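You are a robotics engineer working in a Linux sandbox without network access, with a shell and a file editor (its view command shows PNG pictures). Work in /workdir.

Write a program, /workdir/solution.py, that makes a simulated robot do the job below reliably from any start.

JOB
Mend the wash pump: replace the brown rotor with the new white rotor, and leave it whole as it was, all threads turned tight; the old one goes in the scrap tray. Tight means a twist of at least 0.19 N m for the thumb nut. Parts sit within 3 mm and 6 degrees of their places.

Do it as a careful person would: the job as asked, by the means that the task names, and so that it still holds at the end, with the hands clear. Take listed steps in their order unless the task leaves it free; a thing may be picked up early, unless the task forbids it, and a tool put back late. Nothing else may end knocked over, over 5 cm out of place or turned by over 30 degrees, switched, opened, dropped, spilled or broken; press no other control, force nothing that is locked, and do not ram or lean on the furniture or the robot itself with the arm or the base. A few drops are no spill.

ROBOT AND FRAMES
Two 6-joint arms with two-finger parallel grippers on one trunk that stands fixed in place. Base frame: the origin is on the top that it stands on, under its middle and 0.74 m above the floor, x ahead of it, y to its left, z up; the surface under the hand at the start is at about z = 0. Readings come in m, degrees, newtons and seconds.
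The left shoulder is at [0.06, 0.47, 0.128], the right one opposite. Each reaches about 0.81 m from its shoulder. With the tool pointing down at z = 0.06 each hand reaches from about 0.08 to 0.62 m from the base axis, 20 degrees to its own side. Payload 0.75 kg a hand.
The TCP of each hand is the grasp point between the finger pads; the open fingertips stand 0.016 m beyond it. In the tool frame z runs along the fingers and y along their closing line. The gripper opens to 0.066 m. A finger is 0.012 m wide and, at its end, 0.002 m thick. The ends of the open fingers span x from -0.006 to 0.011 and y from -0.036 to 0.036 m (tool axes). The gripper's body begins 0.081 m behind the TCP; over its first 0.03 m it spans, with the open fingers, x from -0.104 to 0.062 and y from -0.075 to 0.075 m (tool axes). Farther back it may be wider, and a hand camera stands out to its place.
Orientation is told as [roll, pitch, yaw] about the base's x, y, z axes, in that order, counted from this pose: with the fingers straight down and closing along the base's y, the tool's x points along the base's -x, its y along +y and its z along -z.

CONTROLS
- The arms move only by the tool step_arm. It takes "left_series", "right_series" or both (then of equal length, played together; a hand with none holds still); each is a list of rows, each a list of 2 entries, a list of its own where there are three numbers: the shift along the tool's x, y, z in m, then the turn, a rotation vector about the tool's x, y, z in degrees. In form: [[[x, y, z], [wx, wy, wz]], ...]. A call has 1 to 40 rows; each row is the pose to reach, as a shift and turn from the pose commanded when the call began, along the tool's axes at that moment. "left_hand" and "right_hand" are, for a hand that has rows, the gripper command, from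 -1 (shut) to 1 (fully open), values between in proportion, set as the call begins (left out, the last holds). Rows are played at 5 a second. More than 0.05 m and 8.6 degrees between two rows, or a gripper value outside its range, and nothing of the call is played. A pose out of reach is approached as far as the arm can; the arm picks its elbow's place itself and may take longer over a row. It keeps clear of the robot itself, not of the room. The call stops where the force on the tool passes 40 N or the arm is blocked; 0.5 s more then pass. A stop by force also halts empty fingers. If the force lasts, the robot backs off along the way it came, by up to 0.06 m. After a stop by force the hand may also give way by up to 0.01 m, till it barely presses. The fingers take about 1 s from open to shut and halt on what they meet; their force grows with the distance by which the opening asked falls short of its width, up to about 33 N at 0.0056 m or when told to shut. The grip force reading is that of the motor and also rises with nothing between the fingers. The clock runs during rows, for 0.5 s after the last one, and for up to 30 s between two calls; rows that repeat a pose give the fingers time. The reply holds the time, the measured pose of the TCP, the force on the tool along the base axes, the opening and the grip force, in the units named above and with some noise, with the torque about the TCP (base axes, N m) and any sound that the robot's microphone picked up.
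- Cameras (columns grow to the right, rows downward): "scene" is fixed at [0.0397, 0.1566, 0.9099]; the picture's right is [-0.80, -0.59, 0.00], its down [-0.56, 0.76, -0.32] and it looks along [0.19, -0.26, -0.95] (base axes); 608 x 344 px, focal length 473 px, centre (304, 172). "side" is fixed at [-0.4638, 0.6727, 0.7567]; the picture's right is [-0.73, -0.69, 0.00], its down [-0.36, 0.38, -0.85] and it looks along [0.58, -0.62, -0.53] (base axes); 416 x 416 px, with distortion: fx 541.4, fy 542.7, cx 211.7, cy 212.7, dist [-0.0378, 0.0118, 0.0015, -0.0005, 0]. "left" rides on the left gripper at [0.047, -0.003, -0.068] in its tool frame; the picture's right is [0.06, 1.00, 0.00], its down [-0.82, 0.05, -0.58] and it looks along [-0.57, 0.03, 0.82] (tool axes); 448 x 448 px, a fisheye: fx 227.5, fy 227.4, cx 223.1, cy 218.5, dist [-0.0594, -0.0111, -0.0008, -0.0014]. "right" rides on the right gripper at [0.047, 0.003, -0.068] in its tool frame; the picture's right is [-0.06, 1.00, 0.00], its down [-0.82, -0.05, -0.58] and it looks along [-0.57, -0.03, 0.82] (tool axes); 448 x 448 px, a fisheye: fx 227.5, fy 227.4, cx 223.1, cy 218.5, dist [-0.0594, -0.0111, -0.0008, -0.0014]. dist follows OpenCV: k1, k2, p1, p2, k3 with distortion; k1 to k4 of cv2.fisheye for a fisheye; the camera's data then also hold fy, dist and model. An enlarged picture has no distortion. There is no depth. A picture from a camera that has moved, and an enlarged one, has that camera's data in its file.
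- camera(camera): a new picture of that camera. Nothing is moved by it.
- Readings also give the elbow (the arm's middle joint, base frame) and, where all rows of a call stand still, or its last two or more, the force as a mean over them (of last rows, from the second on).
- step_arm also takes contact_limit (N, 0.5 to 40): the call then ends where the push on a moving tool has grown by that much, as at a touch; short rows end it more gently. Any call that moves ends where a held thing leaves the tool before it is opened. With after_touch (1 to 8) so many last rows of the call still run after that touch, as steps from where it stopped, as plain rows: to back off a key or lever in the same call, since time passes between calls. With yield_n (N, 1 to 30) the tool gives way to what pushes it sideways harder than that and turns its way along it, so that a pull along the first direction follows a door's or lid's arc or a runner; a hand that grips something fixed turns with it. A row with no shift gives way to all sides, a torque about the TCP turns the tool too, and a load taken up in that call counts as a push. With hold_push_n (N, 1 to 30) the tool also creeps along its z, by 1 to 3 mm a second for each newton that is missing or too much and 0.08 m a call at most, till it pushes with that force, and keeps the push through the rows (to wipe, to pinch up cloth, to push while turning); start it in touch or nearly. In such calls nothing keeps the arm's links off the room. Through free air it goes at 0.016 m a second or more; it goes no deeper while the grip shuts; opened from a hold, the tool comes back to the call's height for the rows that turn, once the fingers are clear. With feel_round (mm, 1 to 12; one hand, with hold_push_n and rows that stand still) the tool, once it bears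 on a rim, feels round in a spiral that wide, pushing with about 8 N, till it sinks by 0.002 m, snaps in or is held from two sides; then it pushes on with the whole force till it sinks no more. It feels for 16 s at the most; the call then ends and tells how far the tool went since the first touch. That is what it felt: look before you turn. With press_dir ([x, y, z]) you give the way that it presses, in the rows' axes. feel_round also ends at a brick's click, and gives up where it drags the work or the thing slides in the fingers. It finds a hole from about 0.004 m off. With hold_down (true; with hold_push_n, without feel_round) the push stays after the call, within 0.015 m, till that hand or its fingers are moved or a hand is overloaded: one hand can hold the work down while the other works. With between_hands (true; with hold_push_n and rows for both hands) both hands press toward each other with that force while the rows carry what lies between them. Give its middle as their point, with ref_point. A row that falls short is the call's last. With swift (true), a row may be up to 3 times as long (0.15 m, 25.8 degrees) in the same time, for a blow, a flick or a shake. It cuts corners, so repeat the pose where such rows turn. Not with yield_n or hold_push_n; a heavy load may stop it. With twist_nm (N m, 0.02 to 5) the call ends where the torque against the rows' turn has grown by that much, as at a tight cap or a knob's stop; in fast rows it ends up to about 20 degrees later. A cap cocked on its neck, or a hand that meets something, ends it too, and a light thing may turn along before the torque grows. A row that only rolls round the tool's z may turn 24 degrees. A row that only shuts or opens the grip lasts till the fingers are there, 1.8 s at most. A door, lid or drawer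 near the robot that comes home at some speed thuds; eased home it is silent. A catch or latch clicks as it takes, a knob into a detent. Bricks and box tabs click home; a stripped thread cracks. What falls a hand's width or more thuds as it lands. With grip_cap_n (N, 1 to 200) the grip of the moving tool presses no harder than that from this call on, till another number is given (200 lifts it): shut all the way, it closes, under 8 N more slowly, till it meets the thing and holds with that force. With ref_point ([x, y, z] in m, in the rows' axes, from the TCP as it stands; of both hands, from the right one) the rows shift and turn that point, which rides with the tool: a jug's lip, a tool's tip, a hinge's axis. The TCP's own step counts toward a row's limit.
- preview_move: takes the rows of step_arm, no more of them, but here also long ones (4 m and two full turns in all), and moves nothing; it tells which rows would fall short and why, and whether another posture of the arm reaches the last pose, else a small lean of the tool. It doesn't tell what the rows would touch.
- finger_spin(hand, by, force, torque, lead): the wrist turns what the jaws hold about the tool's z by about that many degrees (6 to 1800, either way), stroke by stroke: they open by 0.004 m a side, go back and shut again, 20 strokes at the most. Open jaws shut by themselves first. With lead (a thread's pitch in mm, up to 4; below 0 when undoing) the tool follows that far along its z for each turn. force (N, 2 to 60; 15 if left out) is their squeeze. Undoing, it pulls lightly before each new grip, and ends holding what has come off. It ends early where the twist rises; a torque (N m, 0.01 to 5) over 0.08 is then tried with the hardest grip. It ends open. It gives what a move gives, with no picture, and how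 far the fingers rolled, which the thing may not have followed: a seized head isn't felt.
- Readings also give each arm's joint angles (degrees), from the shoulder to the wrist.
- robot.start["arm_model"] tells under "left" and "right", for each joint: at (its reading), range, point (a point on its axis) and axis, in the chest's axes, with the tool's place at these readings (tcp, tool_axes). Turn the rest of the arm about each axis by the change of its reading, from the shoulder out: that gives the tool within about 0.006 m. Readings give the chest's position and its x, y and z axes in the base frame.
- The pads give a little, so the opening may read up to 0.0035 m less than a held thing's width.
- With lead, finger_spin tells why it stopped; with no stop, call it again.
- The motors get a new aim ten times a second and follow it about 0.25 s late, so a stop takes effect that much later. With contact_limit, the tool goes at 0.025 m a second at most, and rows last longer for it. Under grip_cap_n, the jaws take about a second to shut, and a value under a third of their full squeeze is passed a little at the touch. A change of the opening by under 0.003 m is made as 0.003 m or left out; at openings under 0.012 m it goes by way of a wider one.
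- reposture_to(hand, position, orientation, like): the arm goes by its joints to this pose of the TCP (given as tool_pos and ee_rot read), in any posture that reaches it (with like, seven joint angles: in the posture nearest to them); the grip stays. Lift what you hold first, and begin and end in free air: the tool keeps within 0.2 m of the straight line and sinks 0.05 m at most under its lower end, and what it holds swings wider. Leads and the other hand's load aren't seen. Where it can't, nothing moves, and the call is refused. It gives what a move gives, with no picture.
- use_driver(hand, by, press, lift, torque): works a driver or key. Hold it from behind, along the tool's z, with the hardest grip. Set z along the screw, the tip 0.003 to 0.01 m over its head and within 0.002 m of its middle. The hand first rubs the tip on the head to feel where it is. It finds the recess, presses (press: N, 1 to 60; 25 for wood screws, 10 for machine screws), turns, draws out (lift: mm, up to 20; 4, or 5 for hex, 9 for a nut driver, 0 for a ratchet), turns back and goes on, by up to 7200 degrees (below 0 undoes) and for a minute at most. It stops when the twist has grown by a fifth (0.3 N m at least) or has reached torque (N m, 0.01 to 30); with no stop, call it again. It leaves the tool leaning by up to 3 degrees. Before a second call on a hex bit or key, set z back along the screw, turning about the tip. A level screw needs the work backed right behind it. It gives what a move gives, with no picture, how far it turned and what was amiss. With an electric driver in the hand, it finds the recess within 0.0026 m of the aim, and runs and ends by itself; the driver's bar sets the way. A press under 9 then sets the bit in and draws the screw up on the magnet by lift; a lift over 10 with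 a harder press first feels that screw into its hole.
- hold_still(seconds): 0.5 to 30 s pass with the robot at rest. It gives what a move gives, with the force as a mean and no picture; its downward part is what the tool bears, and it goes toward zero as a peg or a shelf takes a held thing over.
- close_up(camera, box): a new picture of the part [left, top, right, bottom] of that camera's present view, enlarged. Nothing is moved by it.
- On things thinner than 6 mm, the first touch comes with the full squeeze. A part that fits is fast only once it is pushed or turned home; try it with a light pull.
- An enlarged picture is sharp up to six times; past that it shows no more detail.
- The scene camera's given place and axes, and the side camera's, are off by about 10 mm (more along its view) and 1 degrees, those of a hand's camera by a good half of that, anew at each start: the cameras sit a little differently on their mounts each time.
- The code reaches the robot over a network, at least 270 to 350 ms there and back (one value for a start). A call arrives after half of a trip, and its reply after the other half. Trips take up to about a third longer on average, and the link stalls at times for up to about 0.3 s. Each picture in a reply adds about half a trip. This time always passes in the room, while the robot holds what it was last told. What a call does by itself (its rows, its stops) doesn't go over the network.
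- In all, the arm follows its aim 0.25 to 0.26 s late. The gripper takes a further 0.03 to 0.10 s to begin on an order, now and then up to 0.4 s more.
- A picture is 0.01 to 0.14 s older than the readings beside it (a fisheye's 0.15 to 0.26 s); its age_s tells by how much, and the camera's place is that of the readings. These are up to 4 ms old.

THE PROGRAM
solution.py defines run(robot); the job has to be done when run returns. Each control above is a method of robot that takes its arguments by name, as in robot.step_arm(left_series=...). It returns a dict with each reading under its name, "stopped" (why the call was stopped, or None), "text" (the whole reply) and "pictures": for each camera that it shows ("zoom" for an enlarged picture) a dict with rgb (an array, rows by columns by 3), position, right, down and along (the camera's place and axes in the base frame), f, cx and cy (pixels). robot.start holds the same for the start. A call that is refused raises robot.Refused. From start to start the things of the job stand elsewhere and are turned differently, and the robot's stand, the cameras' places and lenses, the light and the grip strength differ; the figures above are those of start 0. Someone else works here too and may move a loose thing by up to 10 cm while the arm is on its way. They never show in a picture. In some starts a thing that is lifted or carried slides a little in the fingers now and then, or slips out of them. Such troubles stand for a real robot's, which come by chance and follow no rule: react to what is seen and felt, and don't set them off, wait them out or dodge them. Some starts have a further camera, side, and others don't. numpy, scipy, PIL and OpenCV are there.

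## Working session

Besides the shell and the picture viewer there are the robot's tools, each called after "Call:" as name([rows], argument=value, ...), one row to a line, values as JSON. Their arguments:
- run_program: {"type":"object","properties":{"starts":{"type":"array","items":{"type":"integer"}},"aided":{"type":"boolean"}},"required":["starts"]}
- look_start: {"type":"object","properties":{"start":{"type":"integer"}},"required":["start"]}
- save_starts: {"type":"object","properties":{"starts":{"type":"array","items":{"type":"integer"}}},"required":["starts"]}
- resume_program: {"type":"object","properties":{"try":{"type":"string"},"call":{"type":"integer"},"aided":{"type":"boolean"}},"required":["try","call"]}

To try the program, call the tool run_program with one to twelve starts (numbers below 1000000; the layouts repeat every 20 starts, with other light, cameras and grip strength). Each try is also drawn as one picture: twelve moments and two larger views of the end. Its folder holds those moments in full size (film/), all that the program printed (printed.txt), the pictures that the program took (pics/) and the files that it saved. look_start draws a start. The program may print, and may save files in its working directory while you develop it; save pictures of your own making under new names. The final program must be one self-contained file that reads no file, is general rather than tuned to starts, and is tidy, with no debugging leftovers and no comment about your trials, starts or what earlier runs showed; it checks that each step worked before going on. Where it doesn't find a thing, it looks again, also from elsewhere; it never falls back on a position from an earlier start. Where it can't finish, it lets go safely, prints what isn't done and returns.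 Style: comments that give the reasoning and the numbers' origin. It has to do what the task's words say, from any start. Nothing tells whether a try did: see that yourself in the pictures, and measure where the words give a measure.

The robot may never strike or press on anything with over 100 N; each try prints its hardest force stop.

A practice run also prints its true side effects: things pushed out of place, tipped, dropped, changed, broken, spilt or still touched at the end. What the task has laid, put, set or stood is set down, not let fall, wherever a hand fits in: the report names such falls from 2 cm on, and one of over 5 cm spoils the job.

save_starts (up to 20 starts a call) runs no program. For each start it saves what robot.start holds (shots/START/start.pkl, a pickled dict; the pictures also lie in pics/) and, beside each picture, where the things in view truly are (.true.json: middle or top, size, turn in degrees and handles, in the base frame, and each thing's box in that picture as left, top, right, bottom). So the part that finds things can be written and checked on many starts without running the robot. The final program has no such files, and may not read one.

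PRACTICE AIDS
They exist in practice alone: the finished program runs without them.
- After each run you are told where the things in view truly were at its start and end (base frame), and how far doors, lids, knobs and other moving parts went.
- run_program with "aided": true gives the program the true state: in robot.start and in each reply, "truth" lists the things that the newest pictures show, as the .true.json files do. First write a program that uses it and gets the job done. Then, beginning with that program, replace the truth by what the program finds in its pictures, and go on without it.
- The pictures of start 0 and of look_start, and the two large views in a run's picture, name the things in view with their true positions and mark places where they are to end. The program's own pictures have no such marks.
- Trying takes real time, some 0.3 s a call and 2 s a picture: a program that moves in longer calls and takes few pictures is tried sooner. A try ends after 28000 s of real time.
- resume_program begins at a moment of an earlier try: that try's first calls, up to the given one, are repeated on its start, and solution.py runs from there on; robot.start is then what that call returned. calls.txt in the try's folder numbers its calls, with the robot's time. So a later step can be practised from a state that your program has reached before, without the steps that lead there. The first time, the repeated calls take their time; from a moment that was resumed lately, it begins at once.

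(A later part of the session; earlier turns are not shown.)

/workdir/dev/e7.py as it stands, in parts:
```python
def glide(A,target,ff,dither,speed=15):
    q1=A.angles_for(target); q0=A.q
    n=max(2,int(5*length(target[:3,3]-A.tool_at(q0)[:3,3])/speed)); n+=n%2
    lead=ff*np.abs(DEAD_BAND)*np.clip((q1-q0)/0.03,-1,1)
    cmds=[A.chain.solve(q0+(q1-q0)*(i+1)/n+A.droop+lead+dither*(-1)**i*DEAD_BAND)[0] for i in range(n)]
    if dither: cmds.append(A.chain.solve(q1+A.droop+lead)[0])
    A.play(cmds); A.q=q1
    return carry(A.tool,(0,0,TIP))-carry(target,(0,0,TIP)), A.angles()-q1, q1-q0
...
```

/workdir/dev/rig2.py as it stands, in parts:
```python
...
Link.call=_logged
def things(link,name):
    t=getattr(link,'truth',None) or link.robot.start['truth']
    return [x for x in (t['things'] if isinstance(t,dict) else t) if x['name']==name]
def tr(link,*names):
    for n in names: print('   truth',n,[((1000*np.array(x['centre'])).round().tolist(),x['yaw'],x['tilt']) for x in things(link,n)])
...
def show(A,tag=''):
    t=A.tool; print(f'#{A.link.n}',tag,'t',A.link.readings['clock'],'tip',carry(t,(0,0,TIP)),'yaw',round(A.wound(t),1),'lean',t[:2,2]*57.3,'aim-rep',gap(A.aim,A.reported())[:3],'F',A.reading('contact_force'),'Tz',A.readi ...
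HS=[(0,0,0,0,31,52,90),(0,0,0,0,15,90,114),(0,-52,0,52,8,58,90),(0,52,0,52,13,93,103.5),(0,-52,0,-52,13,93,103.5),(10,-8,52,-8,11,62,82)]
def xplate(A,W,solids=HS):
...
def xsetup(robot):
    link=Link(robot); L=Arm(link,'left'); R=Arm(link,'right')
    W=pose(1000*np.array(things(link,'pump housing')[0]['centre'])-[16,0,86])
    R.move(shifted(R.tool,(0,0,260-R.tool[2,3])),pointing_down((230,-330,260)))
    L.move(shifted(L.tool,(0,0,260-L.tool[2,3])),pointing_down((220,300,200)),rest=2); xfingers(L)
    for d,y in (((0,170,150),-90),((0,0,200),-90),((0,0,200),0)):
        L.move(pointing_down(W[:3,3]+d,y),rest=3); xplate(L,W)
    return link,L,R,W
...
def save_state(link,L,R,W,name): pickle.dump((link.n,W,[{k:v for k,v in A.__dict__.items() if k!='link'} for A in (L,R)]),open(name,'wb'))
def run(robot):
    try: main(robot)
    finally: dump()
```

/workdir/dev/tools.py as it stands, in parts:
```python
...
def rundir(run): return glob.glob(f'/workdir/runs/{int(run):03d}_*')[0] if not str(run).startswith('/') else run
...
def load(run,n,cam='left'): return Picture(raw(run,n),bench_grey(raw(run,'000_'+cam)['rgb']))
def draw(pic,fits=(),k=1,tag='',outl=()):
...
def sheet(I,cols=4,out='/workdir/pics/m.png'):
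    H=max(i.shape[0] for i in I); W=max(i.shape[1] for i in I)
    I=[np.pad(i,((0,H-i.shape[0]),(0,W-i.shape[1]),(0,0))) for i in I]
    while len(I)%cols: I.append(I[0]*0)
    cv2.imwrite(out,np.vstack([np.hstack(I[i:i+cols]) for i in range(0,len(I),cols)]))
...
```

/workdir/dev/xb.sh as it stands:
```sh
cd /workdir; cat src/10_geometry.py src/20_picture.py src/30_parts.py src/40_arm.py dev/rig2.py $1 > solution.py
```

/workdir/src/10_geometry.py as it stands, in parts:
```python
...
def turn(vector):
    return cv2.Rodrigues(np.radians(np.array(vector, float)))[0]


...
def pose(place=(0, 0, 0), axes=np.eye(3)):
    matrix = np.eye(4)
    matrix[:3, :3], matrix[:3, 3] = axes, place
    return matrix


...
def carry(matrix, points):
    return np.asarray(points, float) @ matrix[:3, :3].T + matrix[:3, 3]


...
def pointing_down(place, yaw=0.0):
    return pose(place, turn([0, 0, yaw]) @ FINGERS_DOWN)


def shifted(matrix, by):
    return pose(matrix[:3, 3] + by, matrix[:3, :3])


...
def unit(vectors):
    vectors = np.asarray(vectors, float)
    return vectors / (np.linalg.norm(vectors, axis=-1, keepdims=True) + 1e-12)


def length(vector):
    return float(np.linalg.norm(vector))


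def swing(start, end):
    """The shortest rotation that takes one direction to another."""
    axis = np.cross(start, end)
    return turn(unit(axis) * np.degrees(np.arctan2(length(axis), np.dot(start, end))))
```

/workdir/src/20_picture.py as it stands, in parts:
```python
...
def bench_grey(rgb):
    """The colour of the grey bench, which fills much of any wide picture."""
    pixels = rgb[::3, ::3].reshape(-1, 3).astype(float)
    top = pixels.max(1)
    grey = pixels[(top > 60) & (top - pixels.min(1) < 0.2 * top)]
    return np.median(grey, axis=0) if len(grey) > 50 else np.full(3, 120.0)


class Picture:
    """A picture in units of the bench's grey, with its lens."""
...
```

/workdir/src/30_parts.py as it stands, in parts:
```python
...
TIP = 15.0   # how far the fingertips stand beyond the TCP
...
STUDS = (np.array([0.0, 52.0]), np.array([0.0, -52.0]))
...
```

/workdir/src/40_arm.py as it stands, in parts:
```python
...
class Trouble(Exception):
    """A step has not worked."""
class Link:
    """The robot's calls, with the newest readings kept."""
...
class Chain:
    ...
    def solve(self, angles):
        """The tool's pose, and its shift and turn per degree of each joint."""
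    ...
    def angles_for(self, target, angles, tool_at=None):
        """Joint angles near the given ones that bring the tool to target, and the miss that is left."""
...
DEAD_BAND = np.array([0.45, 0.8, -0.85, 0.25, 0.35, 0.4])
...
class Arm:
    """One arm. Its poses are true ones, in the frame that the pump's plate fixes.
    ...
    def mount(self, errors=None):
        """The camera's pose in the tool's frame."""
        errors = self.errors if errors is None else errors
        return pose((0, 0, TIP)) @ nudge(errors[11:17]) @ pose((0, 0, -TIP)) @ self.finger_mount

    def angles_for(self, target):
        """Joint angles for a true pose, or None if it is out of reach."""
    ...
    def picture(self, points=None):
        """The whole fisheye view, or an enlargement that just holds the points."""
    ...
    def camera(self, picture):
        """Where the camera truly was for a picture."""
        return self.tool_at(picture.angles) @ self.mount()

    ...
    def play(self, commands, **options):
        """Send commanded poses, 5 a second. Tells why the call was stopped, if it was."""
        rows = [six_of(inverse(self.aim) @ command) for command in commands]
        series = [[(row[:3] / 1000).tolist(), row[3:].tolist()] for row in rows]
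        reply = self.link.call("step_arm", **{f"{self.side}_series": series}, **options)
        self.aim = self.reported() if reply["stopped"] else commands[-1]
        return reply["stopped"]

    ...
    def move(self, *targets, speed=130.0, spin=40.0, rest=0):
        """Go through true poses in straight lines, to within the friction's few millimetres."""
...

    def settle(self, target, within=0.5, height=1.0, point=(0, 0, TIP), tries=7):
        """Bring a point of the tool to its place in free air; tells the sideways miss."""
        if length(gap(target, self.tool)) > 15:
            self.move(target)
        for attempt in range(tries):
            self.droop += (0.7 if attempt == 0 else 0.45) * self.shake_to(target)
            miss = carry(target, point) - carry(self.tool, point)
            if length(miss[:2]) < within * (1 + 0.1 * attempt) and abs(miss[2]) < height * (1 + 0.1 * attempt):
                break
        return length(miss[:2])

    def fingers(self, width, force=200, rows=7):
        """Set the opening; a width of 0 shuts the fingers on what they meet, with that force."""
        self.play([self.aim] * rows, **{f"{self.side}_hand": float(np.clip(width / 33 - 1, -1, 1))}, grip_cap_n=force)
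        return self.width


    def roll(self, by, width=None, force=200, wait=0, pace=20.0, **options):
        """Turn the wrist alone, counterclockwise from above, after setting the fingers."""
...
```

```bash
cd /workdir; python - <<'E'
import re
s=open('src/40_arm.py').read()
s=s.replace('''    def settle(self, target''','''    def glide(self, target, speed=20.0, **options):
        """A short straight move with the friction made up for: good to about a millimetre sideways."""
        angles = self.angles_for(target)
        if angles is None:
            raise Trouble(f"a place is out of the {self.side} arm's reach")
        start, end = self.chain.angles_for(self.aim, self.angles())[0], angles + self.droop
        way = length(self.chain.solve(end)[0][:3, 3] - self.aim[:3, 3])
        count = int(np.clip(2 * np.ceil(2.5 * way / speed), 4, 38))
        lead = 0.45 * np.abs(DEAD_BAND) * np.clip((end - start) / 0.15, -1, 1)
        path = [start + (end - start) * (k + 1) / count + lead + 0.7 * (-1) ** k * DEAD_BAND for k in range(count)]
        stopped = self.play([self.chain.solve(joints)[0] for joints in path + [end]], **options)
        if stopped:
            raise Trouble(f"the {self.side} arm was stopped: {stopped}")
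        return carry(self.tool, (0, 0, TIP)) - carry(target, (0, 0, TIP))

    def settle(self, target''')
open('src/40_arm.py','w').write(s)
E
cat > dev/e8.py <<'E'
def at(c,z,yaw=0): return pointing_down(np.r_[c[:2],z+TIP],yaw)
def cube(c,z,r,h=0): return np.r_[c[:2],z]+np.array([[x,y,k] for x in(-r,r) for y in (-r,r) for k in (-h,h)])
def lookat(A,p,dist,az,el):
    # camera at dist from p, looking along azimuth az and el degrees below level
    d=turn([0,0,az])@np.array([np.cos(np.radians(el)),0,-np.sin(np.radians(el))])
    T=pointing_down((0,0,0),az); cam=(T@A.mount())[:3,2]
    T=pose((0,0,0),swing(turn([0,0,az])@unit([0.57,0,-0.82]),d)@T[:3,:3]) if el<50 else T
    T[:3,3]=p-dist*d-(T@A.mount())[:3,3]
    return T
def views(A,W,c,z,r,tag,solids=None,top=None):
    for az,el,dist in ((0,89,150),(0,75,150),(-90,80,150),(-90,62,170),(0,62,170),(-150,65,170)):
        T=lookat(A,np.r_[c[:2],z],dist,az,el)
        if A.angles_for(T) is None: continue
        if top is not None and carry(T,(0,0,TIP))[2]<top: T=shifted(T,(0,0,top-carry(T,(0,0,TIP))[2]))
        A.move(T,rest=3)
        if solids is not None: xplate(A,W,solids)
        A.picture(cube(c,z,r)); print(tag,az,el,'#',A.link.n)
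def main(robot):
    link,L,R,W=xsetup(robot); P=W[:3,3]
    spots=[P+[-70,150,0],P+[-70,210,0],P+[50,260,0],P+[40,140,0],P+[-70,270,0]]
    for stud,spot in zip(STUDS,spots):
        c=carry(W,np.r_[stud,0])
        L.fingers(34); L.move(at(c,140,-170))
        L.settle(at(c,114,-170)); xplate(L,W)
        L.glide(at(c,96,-170)); L.settle(at(c,96,-170))
        for i in range(10):
            L.roll(240,0,20,6)
            if i<9: L.roll(-240,33,200,4)
            if i%3==2: L.settle(at(c,96+0.667*i,-170))
        show(L,'undone')
        print('lift',L.glide(at(c,125,70))); L.picture(cube(c,125,22)); print('nut in hand #',link.n); tr(link,'thumb nut','pump motor')
        L.move(at(c,140,70),at(spot,140,0),at(spot,25,0)); L.settle(at(spot,20,0)); print('down',L.glide(at(spot,3,0))); show(L,'down'); L.fingers(40)
        L.glide(at(spot,30)); L.picture(cube(spot,10,22)); print('nut on bench #',link.n); tr(link,'thumb nut'); L.move(at(spot,140))
    L.fingers(66); HS2=HS[:3]+HS[5:]
    views(L,W,P,90,65,'housing on',HS2,130)
    L.fingers(40); L.move(at(P,140)); L.settle(at(P,122)); xplate(L,W,HS2); L.glide(at(P,98)); L.settle(at(P,98)); L.fingers(0); show(L,'housing grip')
    L.picture(); print('#',link.n)
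    for z in (110,130,160): print('lift',L.glide(at(P,z))); L.picture(); print('#',link.n); tr(link,'pump housing','pump motor','diffuser ring')
    s=spots[2]; L.move(at(P,175),at(s,175),at(s,60)); L.settle(at(s,55)); print(L.glide(at(s,38))); show(L,'down'); L.fingers(44); L.glide(at(s,70)); L.move(at(s,140)); L.fingers(66)
    views(L,W,s,32,65,'housing off',None,75); tr(link,'pump housing')
    L.move(at(s,150),at(P,150)); RS=[(0,0,0,0,24,58,84)]
    views(L,W,P,72,36,'ring on',RS,115); tr(link,'diffuser ring','brown rotor','pump motor')
    L.fingers(58); L.move(at(P,125,-90)); L.settle(at(P,95,-90)); xplate(L,W,RS); L.glide(at(P,72,-90)); L.settle(at(P,72,-90)); L.fingers(0,12); show(L,'ring grip')
    for z in (85,110): print('lift',L.glide(at(P,z,-90))); L.picture(); print('#',link.n); tr(link,'pump motor','diffuser ring','brown rotor')
    s=spots[3]; L.move(at(P,135,-90),at(s,135,-90),at(s,35,-90)); L.settle(at(s,30,-90)); print(L.glide(at(s,12,-90))); show(L,'down'); L.fingers(60); L.glide(at(s,40,-90)); L.move(at(s,120,-90)); L.fingers(66)
    views(L,W,s,14,34,'ring off',None,75); tr(link,'diffuser ring')
    L.move(at(s,150),at(P,150)); RS=[(0,0,0,0,18,58,79)]
    views(L,W,P,66,36,'rotor on',RS,115); tr(link,'brown rotor','pump motor')
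    L.fingers(46); L.move(at(P,125,0)); L.settle(at(P,90,0)); xplate(L,W,RS); L.glide(at(P,66,0)); L.settle(at(P,66,0)); L.fingers(0,15); show(L,'rotor grip')
    for z in (80,105): print('lift',L.glide(at(P,z,0))); L.picture(); print('#',link.n); tr(link,'pump motor','brown rotor')
    s=spots[4]; L.move(at(P,155),at(s,155),at(s,55)); L.settle(at(s,50)); print(L.glide(at(s,32))); show(L,'down'); L.fingers(50); L.glide(at(s,60)); L.move(at(s,120)); L.fingers(66)
    views(L,W,s,30,34,'rotor off',None,75); tr(link,'brown rotor')
    L.move(at(s,150),at(P,150))
    views(L,W,P,58,36,'motor',[],115); views(L,W,P,70,70,'motor wide',[],115); tr(link,'pump motor')
    save_state(link,L,R,W,'state.pkl')
E
sh dev/xb.sh dev/e8.py
```

```text
(no output)
```

Call:
run_program(starts=[1], aided=true)

```text
start 1: the program crashed; ended at 966 s after 336 calls; force stops 0; side effects: none; picture: runs/011_start1/film.png
truly, at the start (base frame, m): pump motor middle [0.206, 0.03, 0.055], turned -90.0 degrees; white rotor middle [0.155, -0.1, 0.023], turned -164.0 degrees; diffuser ring middle [0.22, 0.03, 0.071], turned -90.0 degrees; pump housing middle [0.236, 0.03, 0.086], turned -90.0 degrees; thumb nut middle [0.22, 0.082, 0.097], turned -90.0 degrees; thumb nut middle [0.22, -0.022, 0.097], turned -90.0 degrees; brown rotor middle [0.22, 0.03, 0.055], turned -90.0 degrees; scrap top [0.335, -0.171, 0.004], turned -96.0 degrees; scrap tray middle [0.335, -0.171, 0.015], turned -96.0 degrees; leaflet middle [0.594, -0.086, 0.133], turned -83.0 degrees
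truly, at the end (base frame, m): pump motor middle [0.205, 0.03, 0.055], turned -90.0 degrees; white rotor middle [0.155, -0.1, 0.023], turned -164.0 degrees; diffuser ring middle [0.261, 0.169, 0.013], turned -91.0 degrees; pump housing middle [0.286, 0.29, 0.028], turned -90.0 degrees; thumb nut middle [0.15, 0.179, 0.007], turned 75.0 degrees; thumb nut middle [0.15, 0.24, 0.007], turned 75.0 degrees; brown rotor middle [0.15, 0.299, 0.023], turned -89.0 degrees; scrap top [0.335, -0.171, 0.004], turned -96.0 degrees; scrap tray middle [0.335, -0.171, 0.015], turned -96.0 degrees; leaflet middle [0.594, -0.086, 0.133], turned -83.0 degrees
 [259.67 168.71  13.01] yaw -90.0 lean [ 0.04 -0.33] aim-rep [-0.31  0.4  -1.63] F [-0.1, 1.0, 0.4] Tz 0.0 w 45.4 9.8
ring off 0 89 # 225
ring off 0 75 # 227
ring off -90 80 # 229
ring off -90 62 # 231
ring off 0 62 # 233
ring off -150 65 # 236
   truth diffuser ring [([261.0, 169.0, 13.0], -91.0, 0)]
rotor on 0 89 # 241
rotor on 0 75 # 244
rotor on -90 80 # 247
rotor on -90 62 # 250
rotor on 0 62 # 253
rotor on -150 65 # 257
   truth brown rotor [([220.0, 30.0, 55.0], -90.0, 0)]
   truth pump motor [([205.0, 30.0, 55.0], -90.0, 0)]
#268 rotor grip t 833.8 tip [220.01  29.95  67.19] yaw -0.0 lean [ 0.11 -0.08] aim-rep [-1.38 -1.49  1.16] F [-0.2, 0.0, 0.1] Tz 0.07 w 33.0 12.1
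lift [-0.08  0.64 -2.73]
# 270
   truth pump motor [([205.0, 30.0, 55.0], -90.0, 0)]
   truth brown rotor [([219.0, 31.0, 65.0], -90.0, 0)]
lift [ 0.32  1.58 -3.55]
# 272
   truth pump motor [([205.0, 30.0, 55.0], -90.0, 0)]
   truth brown rotor [([219.0, 32.0, 89.0], -90.0, 1)]
[ 0.87 -1.31  3.06]
#278 down t 867.7 tip [150.87 298.69  35.06] yaw 0.1 lean [ 0.19 -0.21] aim-rep [-1.87  0.49 -3.27] F [-1.9, 2.5, 11.8] Tz 0.03 w 33.0 12.4
rotor off 0 89 # 284
rotor off 0 75 # 286
rotor off -90 80 # 288
rotor off -90 62 # 290
rotor off 0 62 # 292
rotor off -150 65 # 295
   truth brown rotor [([150.0, 299.0, 23.0], -89.0, 0)]
motor 0 89 # 300
motor 0 75 # 303
motor -90 80 # 306
motor -90 62 # 309
motor 0 62 # 312
motor -150 65 # 316
motor wide 0 89 # 320
motor wide 0 75 # 323
motor wide -90 80 # 326
motor wide -90 62 # 329
motor wide 0 62 # 332
motor wide -150 65 # 336
   truth pump motor [([205.0, 30.0, 55.0], -90.0, 0)]
Traceback (most recent call last):
  File "solution.py", line 702, in run
    try: main(robot)
         ~~~~^^^^^^^
  File "solution.py", line 758, in main
    save_state(link,L,R,W,'state.pkl')
    ~~~~~~~~~~^^^^^^^^^^^^^^^^^^^^^^^^
  File "solution.py", line 700, in save_state
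    def save_state(link,L,R,W,name): pickle.dump((link.n,W,[{k:v for k,v in A.__dict__.items() if k!='link'} for A in (L,R)]),open(name,'wb'))
                                     ~~~~~~~~~~~^^^^^^^^^^^^^^^^^^^^^^^^^^^^^^^^^^^^^^^^^^^^^^^^^^^^^^^^^^^^^^^^^^^^^^^^^^^^^^^^^^^^^^^^^^^^^^
_pickle.PicklingError: Can't pickle <class '<run_path>.Chain'>: import of module '<run_path>' failed
```

```bash
cd /workdir; cut -c1-190 runs/011_start1/printed.txt | head -62; cat >> dev/tools.py <<'E'
def getlog(run): return pickle.load(open(rundir(run)+'/log.pkl','rb'))
def logpic(LOG,n,cam='left'):
    r=LOG[n][2]['pictures']; d=r.get('zoom') or r.get(cam) or list(r.values())[0]
    return Picture(d,bench_grey(LOG[0][2]['pictures'][cam]['rgb']))
E
cat > dev/lp.py <<'E'
exec(open('/workdir/dev/tools.py').read())
LOG=getlog(sys.argv[1]); cols=int(sys.argv[2]); size=int(sys.argv[3]); I=[]
for n in sys.argv[4:]:
    p=logpic(LOG,int(n)); I.append(draw(p,k=size/max(p.size),tag=n))
sheet(I,cols)
E
python dev/lp.py 11 4 400 225 227 229 231 233 236 241 244 247 250 253 257
```

```text
#47 undone t 190.1 tip [220.22  81.86 101.43] yaw 69.4 lean [ 0.06 -0.04] aim-rep [-1.01 -0.93  1.98] F [1.6, -1.0, 0.8] Tz -0.03 w 23.4 19.1
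lift [ 0.5   0.53 -3.27]
nut in hand # 49
   truth thumb nut [([220.0, 82.0, 123.0], 143.0, 0), ([221.0, -22.0, 97.0], -90.0, 0)]
   truth pump motor [([206.0, 30.0, 55.0], -90.0, 0)]
down [-0.73 -1.01  5.47]
#53 down t 209.8 tip [149.27 178.99   8.47] yaw -0.1 lean [-0.07 -0.45] aim-rep [-0.31 -0.07 -5.45] F [-2.7, 6.5, 12.9] Tz -0.01 w 23.4 18.6
nut on bench # 56
   truth thumb nut [([150.0, 179.0, 7.0], 75.0, 0), ([221.0, -22.0, 97.0], -90.0, 0)]
#104 undone t 437.8 tip [220.34 -21.59 102.35] yaw 69.3 lean [ 0.1  -0.04] aim-rep [-0.91 -1.01  2.91] F [0.4, 1.4, 1.6] Tz -0.02 w 23.4 18.0
lift [ 0.43  1.8  -3.83]
nut in hand # 106
   truth thumb nut [([150.0, 179.0, 7.0], 75.0, 0), ([220.0, -21.0, 122.0], 144.0, 0)]
   truth pump motor [([205.0, 30.0, 55.0], -90.0, 0)]
down [-0.82 -0.23  3.88]
#110 down t 458.0 tip [149.18 239.77   6.88] yaw -0.2 lean [-0.02 -0.28] aim-rep [-0.45  0.23 -4.04] F [-2.4, 4.0, 11.2] Tz -0.01 w 23.4 18.1
nut on bench # 113
   truth thumb nut [([150.0, 179.0, 7.0], 75.0, 0), ([150.0, 240.0, 7.0], 75.0, 0)]
housing on 0 89 # 118
housing on 0 75 # 121
housing on -90 80 # 124
housing on -90 62 # 127
housing on 0 62 # 130
housing on -150 65 # 134
#143 housing grip t 526.5 tip [220.18  30.12  97.94] yaw -0.1 lean [-0.01 -0.03] aim-rep [-0.29 -0.66  1.75] F [-0.9, -0.4, -0.2] Tz -0.01 w 29.1 33.3
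# 144
lift [-0.26  0.56 -4.26]
# 146
   truth pump housing [([235.0, 31.0, 94.0], -90.0, 0)]
   truth pump motor [([205.0, 30.0, 55.0], -90.0, 0)]
   truth diffuser ring [([220.0, 30.0, 71.0], -90.0, 0)]
lift [ 0.12  0.78 -5.07]
# 148
   truth pump housing [([235.0, 31.0, 113.0], -90.0, 0)]
   truth pump motor [([205.0, 30.0, 55.0], -90.0, 0)]
   truth diffuser ring [([220.0, 30.0, 71.0], -90.0, 0)]
lift [ 0.54  0.61 -5.97]
# 150
   truth pump housing [([235.0, 31.0, 142.0], -90.0, 0)]
   truth pump motor [([205.0, 30.0, 55.0], -90.0, 0)]
   truth diffuser ring [([220.0, 30.0, 71.0], -90.0, 0)]
[-0.05  0.36  2.01]
#155 down t 558.2 tip [269.95 290.36  40.01] yaw 0.1 lean [ 0.23 -0.34] aim-rep [ 1.36 -0.01 -1.49] F [-0.4, 1.5, 0.6] Tz -0.03 w 29.1 32.8
housing off 0 89 # 161
housing off 0 75 # 163
housing off -90 80 # 165
housing off -90 62 # 167
housing off 0 62 # 169
housing off -150 65 # 172
   truth pump housing [([286.0, 290.0, 28.0], -90.0, 0)]
ring on 0 89 # 177
ring on 0 75 # 180
ring on -90 80 # 183
ring on -90 62 # 186
ring on 0 62 # 189
ring on -150 65 # 193
   truth diffuser ring [([220.0, 30.0, 71.0], -90.0, 0)]
   truth brown rotor [([220.0, 30.0, 55.0], -90.0, 0)]
   truth pump motor [([205.0, 30.0, 55.0], -90.0, 0)]
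#209 ring grip t 691.6 tip [220.06  29.71  71.11] yaw -89.8 lean [-0.08  0.19] aim-rep [-1.31 -0.5   2.28] F [-0.8, 0.4, 0.1] Tz 0.03 w 45.4 9.6
lift [-0.18  1.06 -2.89]
# 211
```

View /workdir/pics/m.png

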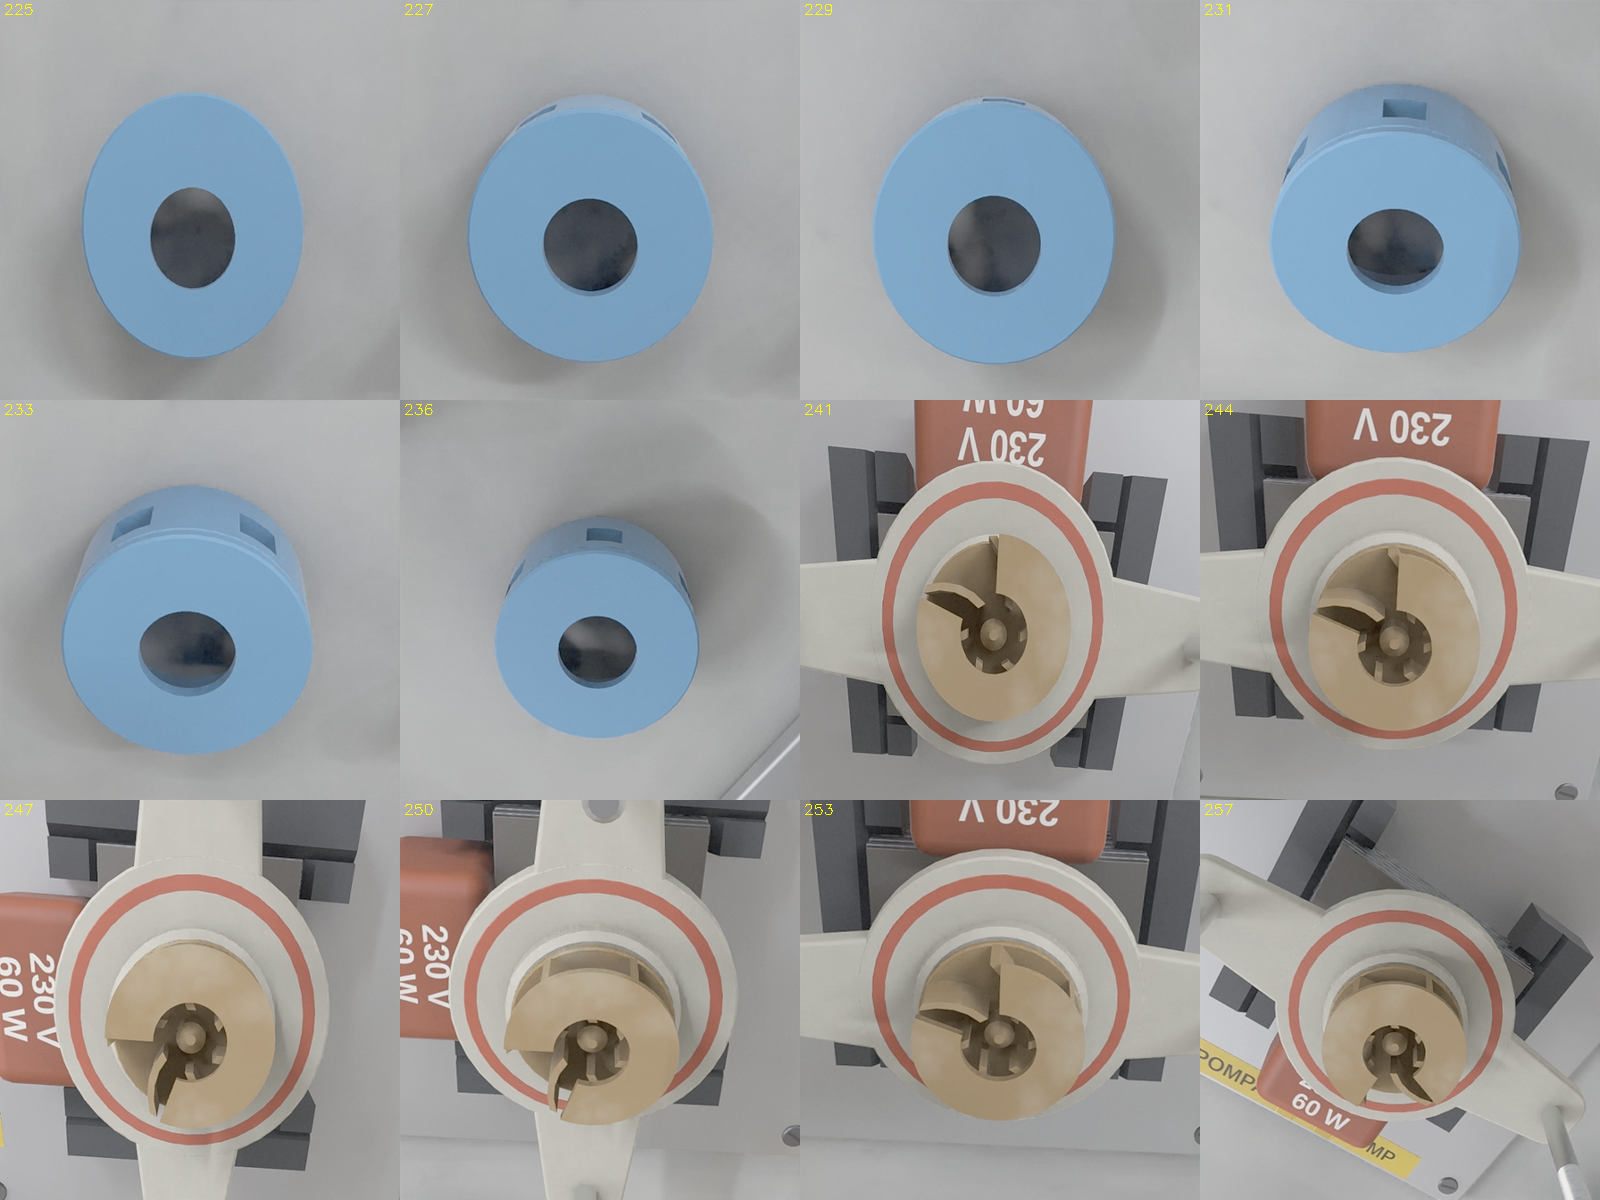

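```bash
cd /workdir; python dev/lp.py 11 4 400 300 309 312 320 329 332 292 295 177 186 189 49; cp pics/m.png pics/m1.png;  python dev/lp.py 11 4 400 118 124 127 130 144 146 148 150 161 167 211 270
```

```text
(no output)
```

View /workdir/pics/m1.png

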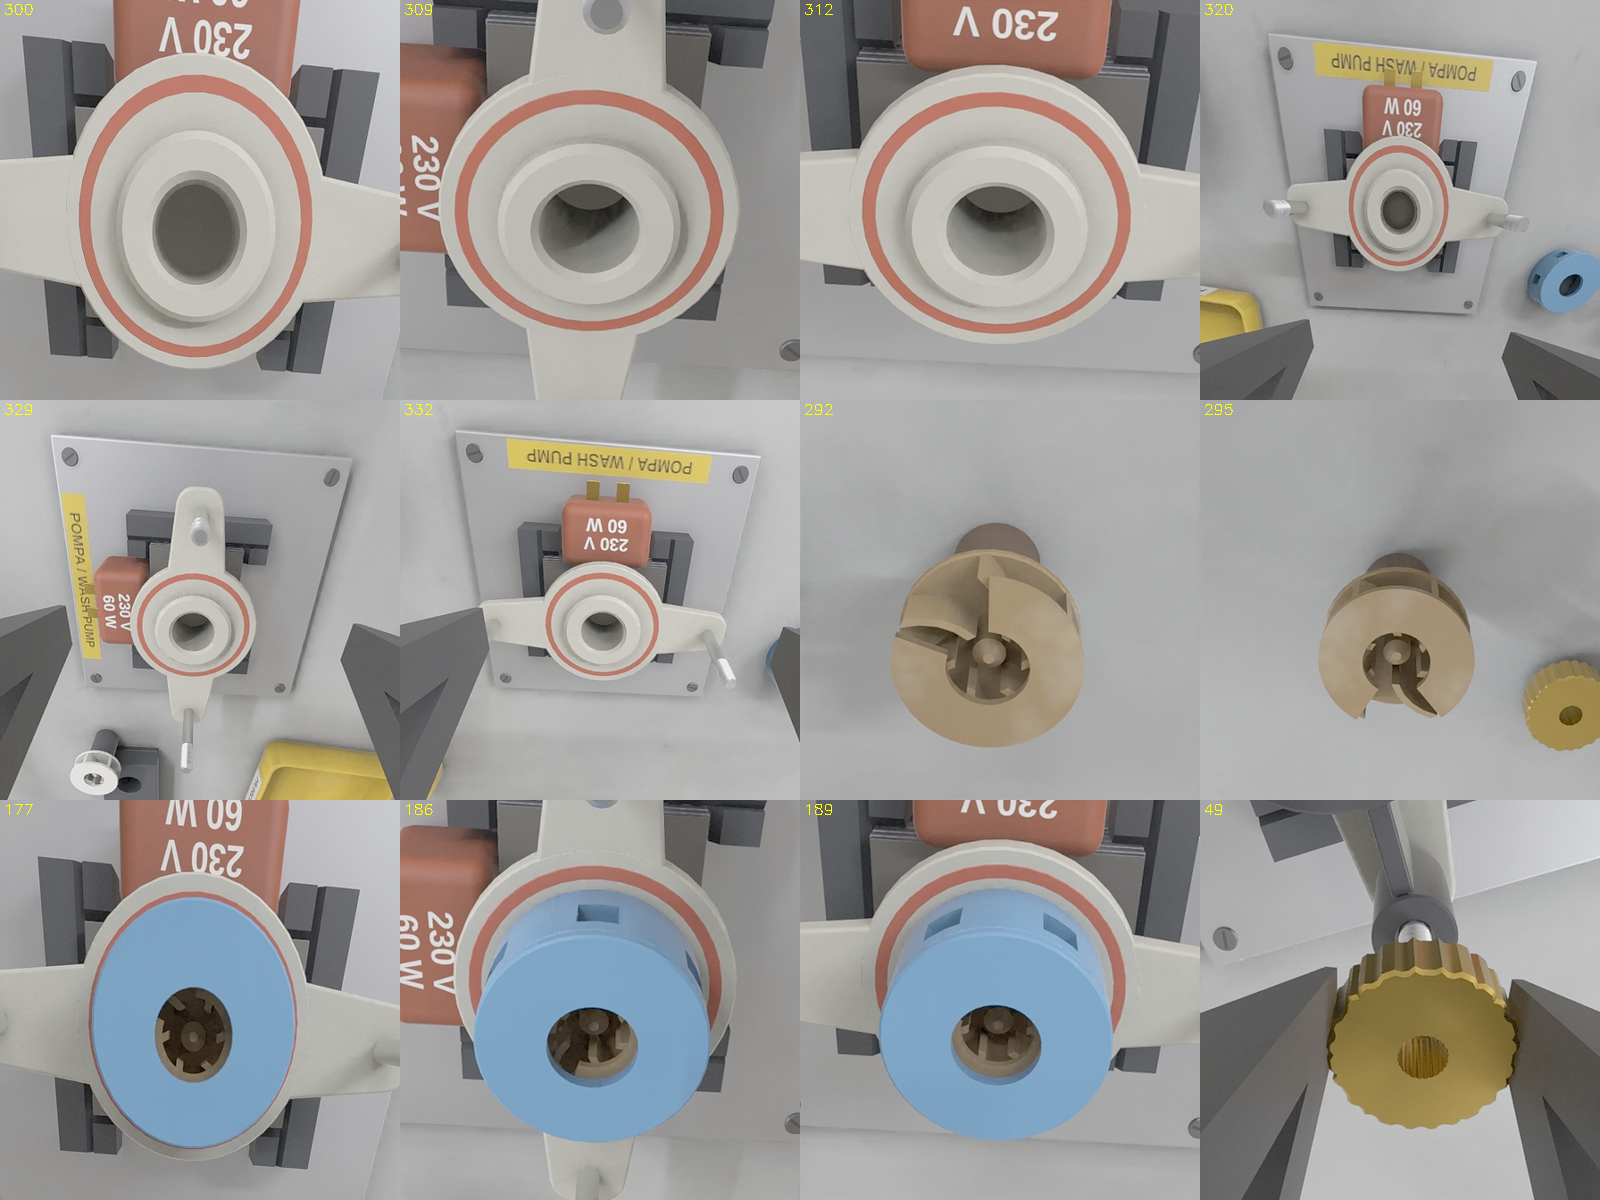

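View /workdir/pics/m.png

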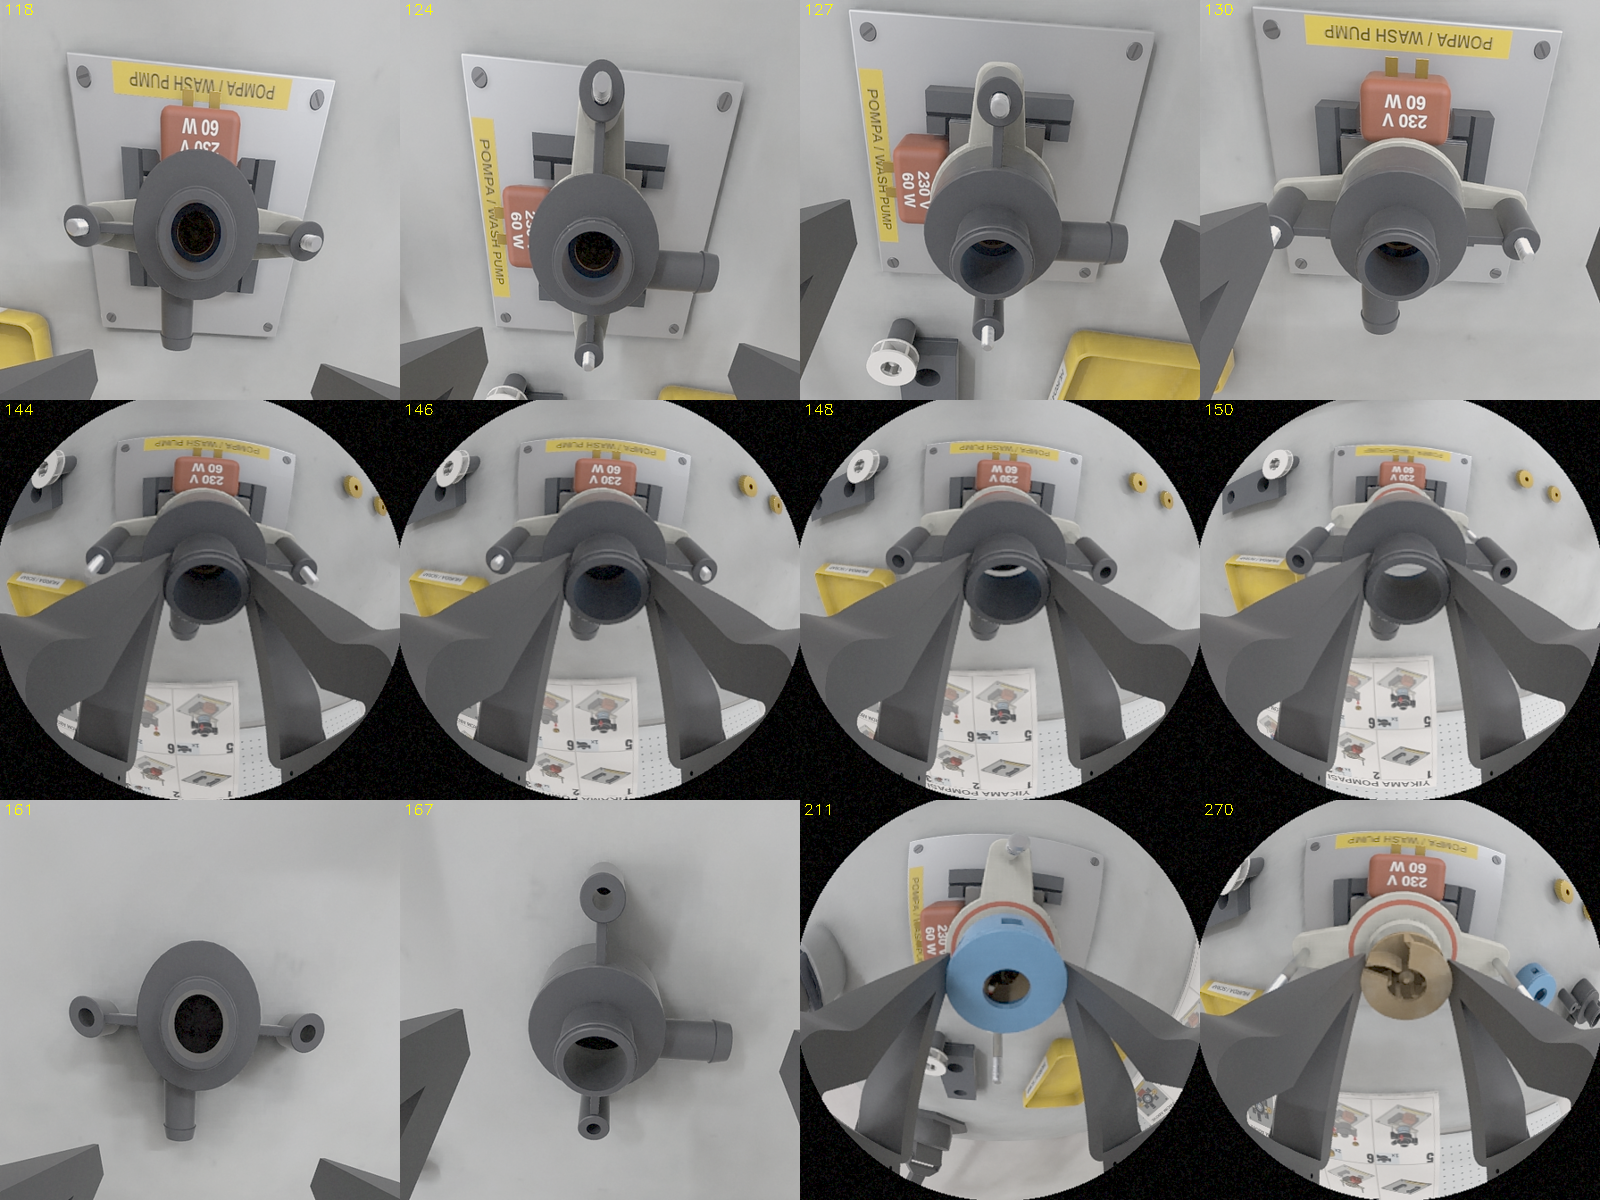

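```bash
cd /workdir; python - <<'E'
s=open('dev/rig2.py').read()
s=s.replace("def things(link,name):","""_picture=Arm.picture
def _pic(self,points=None):
    p=_picture(self,points); p.n=self.link.n; PICS.append((self,p)); p.note=LOG[p.n][2]['note']=dict(camera=self.camera(p),mount=self.mount(),width=self.width,side=self.side); return p
PICS=[]
Arm.picture=_pic
def things(link,name):""")
s=s.replace("if k!='link'}","if k not in('link','chain','lens')}")
s=s.replace("def run(robot):","""def load_state(robot,name):
    n,W,D=pickle.load(open(name,'rb')); link=Link(robot); return link,W,D
def run(robot):""")
open('dev/rig2.py','w').write(s)
s=open('dev/e8.py').read()
s=s.replace("    save_state(link,L,R,W,'state.pkl')","""    w=1000*np.array(things(link,'white rotor')[0]['centre']); L.move(at(P,170),at(w,170)); views(L,W,w,30,34,'white',None,100)
    save_state(link,L,R,W,'state.pkl')""")
s=s.replace("    for stud,spot in zip(STUDS,spots):","    views(L,W,P,90,68,'whole',HS,130)\n    for stud,spot in zip(STUDS,spots):")
s=s.replace("L.move(at(spot,140))\n","L.fingers(66); views(L,W,spot,8,24,'nut',None,60); L.move(at(spot,140))\n")
open('dev/e8.py','w').write(s)
E
sh dev/xb.sh dev/e8.py
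```

```text
(no output)
```

Call:
run_program(starts=[6,12], aided=true)

```text
start 6: the program crashed; ended at 1186 s after 406 calls; force stops 0; side effects: none; picture: runs/012_start6/film.png
truly, at the start (base frame, m): pump motor middle [0.206, 0.03, 0.055], turned -90.0 degrees; white rotor middle [0.332, -0.035, 0.023], turned -126.0 degrees; diffuser ring middle [0.22, 0.03, 0.071], turned -90.0 degrees; pump housing middle [0.236, 0.03, 0.086], turned -90.0 degrees; thumb nut middle [0.22, 0.082, 0.097], turned -90.0 degrees; thumb nut middle [0.22, -0.022, 0.097], turned -90.0 degrees; brown rotor middle [0.22, 0.03, 0.055], turned -90.0 degrees; scrap top [0.34, -0.218, 0.004], turned -90.0 degrees; scrap tray middle [0.34, -0.218, 0.015], turned -90.0 degrees; leaflet middle [0.523, 0.112, 0.133], turned -81.0 degrees
truly, at the end (base frame, m): pump motor middle [0.206, 0.03, 0.055], turned -89.0 degrees; white rotor middle [0.332, -0.035, 0.023], turned -126.0 degrees; diffuser ring middle [0.26, 0.169, 0.013], turned -89.0 degrees; pump housing middle [0.233, 0.272, 0.028], turned -86.0 degrees; thumb nut middle [0.149, 0.178, 0.007], turned 72.0 degrees; thumb nut middle [0.15, 0.238, 0.007], turned 73.0 degrees; brown rotor middle [0.152, 0.299, 0.023], turned -90.0 degrees; scrap top [0.34, -0.218, 0.004], turned -90.0 degrees; leaflet middle [0.523, 0.112, 0.133], turned -81.0 degrees; scrap tray middle [0.34, -0.218, 0.015], turned -90.0 degrees
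]
[-0.42 -0.61  2.92]
#284 down t 915.6 tip [259.58 169.39  14.92] yaw -90.0 lean [ 0.01 -0.29] aim-rep [ 0.29  0.38 -2.42] F [-2.2, 1.9, 2.3] Tz 0.03 w 45.6 9.5
ring off 0 89 # 290
ring off 0 75 # 292
ring off -90 80 # 294
ring off -90 62 # 296
ring off 0 62 # 298
ring off -150 65 # 301
   truth diffuser ring [([260.0, 169.0, 13.0], -89.0, 0)]
rotor on 0 89 # 306
rotor on 0 75 # 309
rotor on -90 80 # 312
rotor on -90 62 # 315
rotor on 0 62 # 318
rotor on -150 65 # 322
   truth brown rotor [([220.0, 30.0, 55.0], -89.0, 0)]
   truth pump motor [([206.0, 30.0, 55.0], -89.0, 0)]
#338 rotor grip t 1053.0 tip [218.83  30.26  65.95] yaw 0.1 lean [-0.28 -0.01] aim-rep [ 0.02 -0.43  3.04] F [-1.2, 0.9, -0.6] Tz 0.03 w 32.9 16.1
lift [-0.55  0.51 -3.43]
# 340
   truth pump motor [([206.0, 30.0, 55.0], -89.0, 0)]
   truth brown rotor [([220.0, 31.0, 66.0], -89.0, 0)]
lift [-1.01  1.1  -2.6 ]
# 342
   truth pump motor [([206.0, 30.0, 55.0], -89.0, 0)]
   truth brown rotor [([220.0, 31.0, 92.0], -89.0, 0)]
[ 0.97 -0.84  1.64]
#348 down t 1087.1 tip [150.97 299.16  33.64] yaw -0.1 lean [0.05 0.07] aim-rep [-1.51  0.89 -0.85] F [-1.8, 2.6, 7.9] Tz -0.07 w 32.9 15.9
rotor off 0 89 # 354
rotor off 0 75 # 356
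rotor off -90 80 # 358
rotor off -90 62 # 360
rotor off 0 62 # 362
rotor off -150 65 # 365
   truth brown rotor [([152.0, 299.0, 23.0], -90.0, 0)]
motor 0 89 # 370
motor 0 75 # 373
motor -90 80 # 376
motor -90 62 # 379
motor 0 62 # 382
motor -150 65 # 386
motor wide 0 89 # 390
motor wide 0 75 # 393
motor wide -90 80 # 396
motor wide -90 62 # 399
motor wide 0 62 # 402
motor wide -150 65 # 406
   truth pump motor [([206.0, 30.0, 55.0], -89.0, 0)]
Traceback (most recent call last):
  File "solution.py", line 709, in run
    try: main(robot)
         ~~~~^^^^^^^
  File "solution.py", line 766, in main
    w=1000*np.array(things(link,'white rotor')[0]['centre']); L.move(at(P,170),at(w,170)); views(L,W,w,30,34,'white',None,100)
                                                              ~~~~~~^^^^^^^^^^^^^^^^^^^^^
  File "solution.py", line 584, in move
    end = self.command_for(target)
  File "solution.py", line 577, in command_for
    raise Trouble(f"a place is out of the {self.side} arm's reach")
<run_path>.Trouble: a place is out of the left arm's reach

start 12: the program crashed; ended at 1111 s after 391 calls; force stops 0; side effects: none; picture: runs/012_start12/film.png
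truly, at the start (base frame, m): pump motor middle [0.206, 0.03, 0.055], turned -90.0 degrees; white rotor middle [0.305, -0.065, 0.023], turned 40.0 degrees; diffuser ring middle [0.22, 0.03, 0.071], turned -90.0 degrees; pump housing middle [0.236, 0.03, 0.086], turned -90.0 degrees; thumb nut middle [0.22, 0.082, 0.097], turned -90.0 degrees; thumb nut middle [0.22, -0.022, 0.097], turned -90.0 degrees; brown rotor middle [0.22, 0.03, 0.055], turned -90.0 degrees; scrap top [0.27, -0.21, 0.004], turned -97.0 degrees; leaflet middle [0.477, 0.014, 0.133], turned -90.0 degrees; scrap tray middle [0.27, -0.21, 0.015], turned -97.0 degrees
truly, at the end (base frame, m): pump motor middle [0.205, 0.03, 0.055], turned -90.0 degrees; white rotor middle [0.305, -0.065, 0.023], turned 40.0 degrees; diffuser ring middle [0.261, 0.169, 0.013], turned -89.0 degrees; pump housing middle [0.288, 0.289, 0.028], turned -90.0 degrees; thumb nut middle [0.15, 0.179, 0.007], turned 73.0 degrees; thumb nut middle [0.15, 0.238, 0.007], turned 72.0 degrees; brown rotor middle [0.15, 0.298, 0.023], turned -90.0 degrees; scrap top [0.27, -0.21, 0.004], turned -97.0 degrees; leaflet middle [0.477, 0.014, 0.133], turned -90.0 degrees; scrap tray middle [0.27, -0.21, 0.015], turned -97.0 degrees
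0)]
[ 0.28 -0.77  2.97]
#267 down t 825.8 tip [260.28 169.23  14.97] yaw -89.9 lean [ 0.13 -0.56] aim-rep [ 0.15 -0.4  -2.7 ] F [0.0, -0.7, 5.4] Tz -0.1 w 45.5 9.7
ring off 0 89 # 273
ring off 0 75 # 275
ring off -90 80 # 277
ring off -90 62 # 279
ring off 0 62 # 281
ring off -150 65 # 284
   truth diffuser ring [([261.0, 169.0, 13.0], -89.0, 0)]
rotor on 0 89 # 289
rotor on 0 75 # 292
rotor on -90 80 # 295
rotor on -90 62 # 298
rotor on 0 62 # 301
rotor on -150 65 # 305
   truth brown rotor [([220.0, 29.0, 55.0], -90.0, 0)]
   truth pump motor [([205.0, 29.0, 55.0], -90.0, 0)]
#323 rotor grip t 976.1 tip [220.48  30.43  66.22] yaw 0.0 lean [-0.04  0.18] aim-rep [-0.66 -1.23  2.27] F [-0.3, 3.3, 0.7] Tz 0.04 w 33.0 16.4
lift [ 0.46 -0.12 -2.07]
# 325
   truth pump motor [([205.0, 29.0, 55.0], -90.0, 0)]
   truth brown rotor [([220.0, 30.0, 67.0], -90.0, 0)]
lift [-0.36  1.1  -4.16]
# 327
   truth pump motor [([205.0, 30.0, 55.0], -90.0, 0)]
   truth brown rotor [([219.0, 31.0, 90.0], -90.0, 0)]
[ 0.15 -1.24  2.26]
#333 down t 1010.4 tip [150.15 298.76  34.26] yaw 0.0 lean [ 0.22 -0.32] aim-rep [ 0.04  0.82 -1.99] F [0.3, 2.9, 5.0] Tz -0.06 w 33.0 15.6
rotor off 0 89 # 339
rotor off 0 75 # 341
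rotor off -90 80 # 343
rotor off -90 62 # 345
rotor off 0 62 # 347
rotor off -150 65 # 350
   truth brown rotor [([150.0, 298.0, 23.0], -90.0, 0)]
motor 0 89 # 355
motor 0 75 # 358
motor -90 80 # 361
motor -90 62 # 364
motor 0 62 # 367
motor -150 65 # 371
motor wide 0 89 # 375
motor wide 0 75 # 378
motor wide -90 80 # 381
motor wide -90 62 # 384
motor wide 0 62 # 387
motor wide -150 65 # 391
   truth pump motor [([205.0, 30.0, 55.0], -90.0, 0)]
Traceback (most recent call last):
  File "solution.py", line 709, in run
    try: main(robot)
         ~~~~^^^^^^^
  File "solution.py", line 766, in main
    w=1000*np.array(things(link,'white rotor')[0]['centre']); L.move(at(P,170),at(w,170)); views(L,W,w,30,34,'white',None,100)
                                                              ~~~~~~^^^^^^^^^^^^^^^^^^^^^
  File "solution.py", line 584, in move
    end = self.command_for(target)
  File "solution.py", line 577, in command_for
    raise Trouble(f"a place is out of the {self.side} arm's reach")
<run_path>.Trouble: a place is out of the left arm's reach
```

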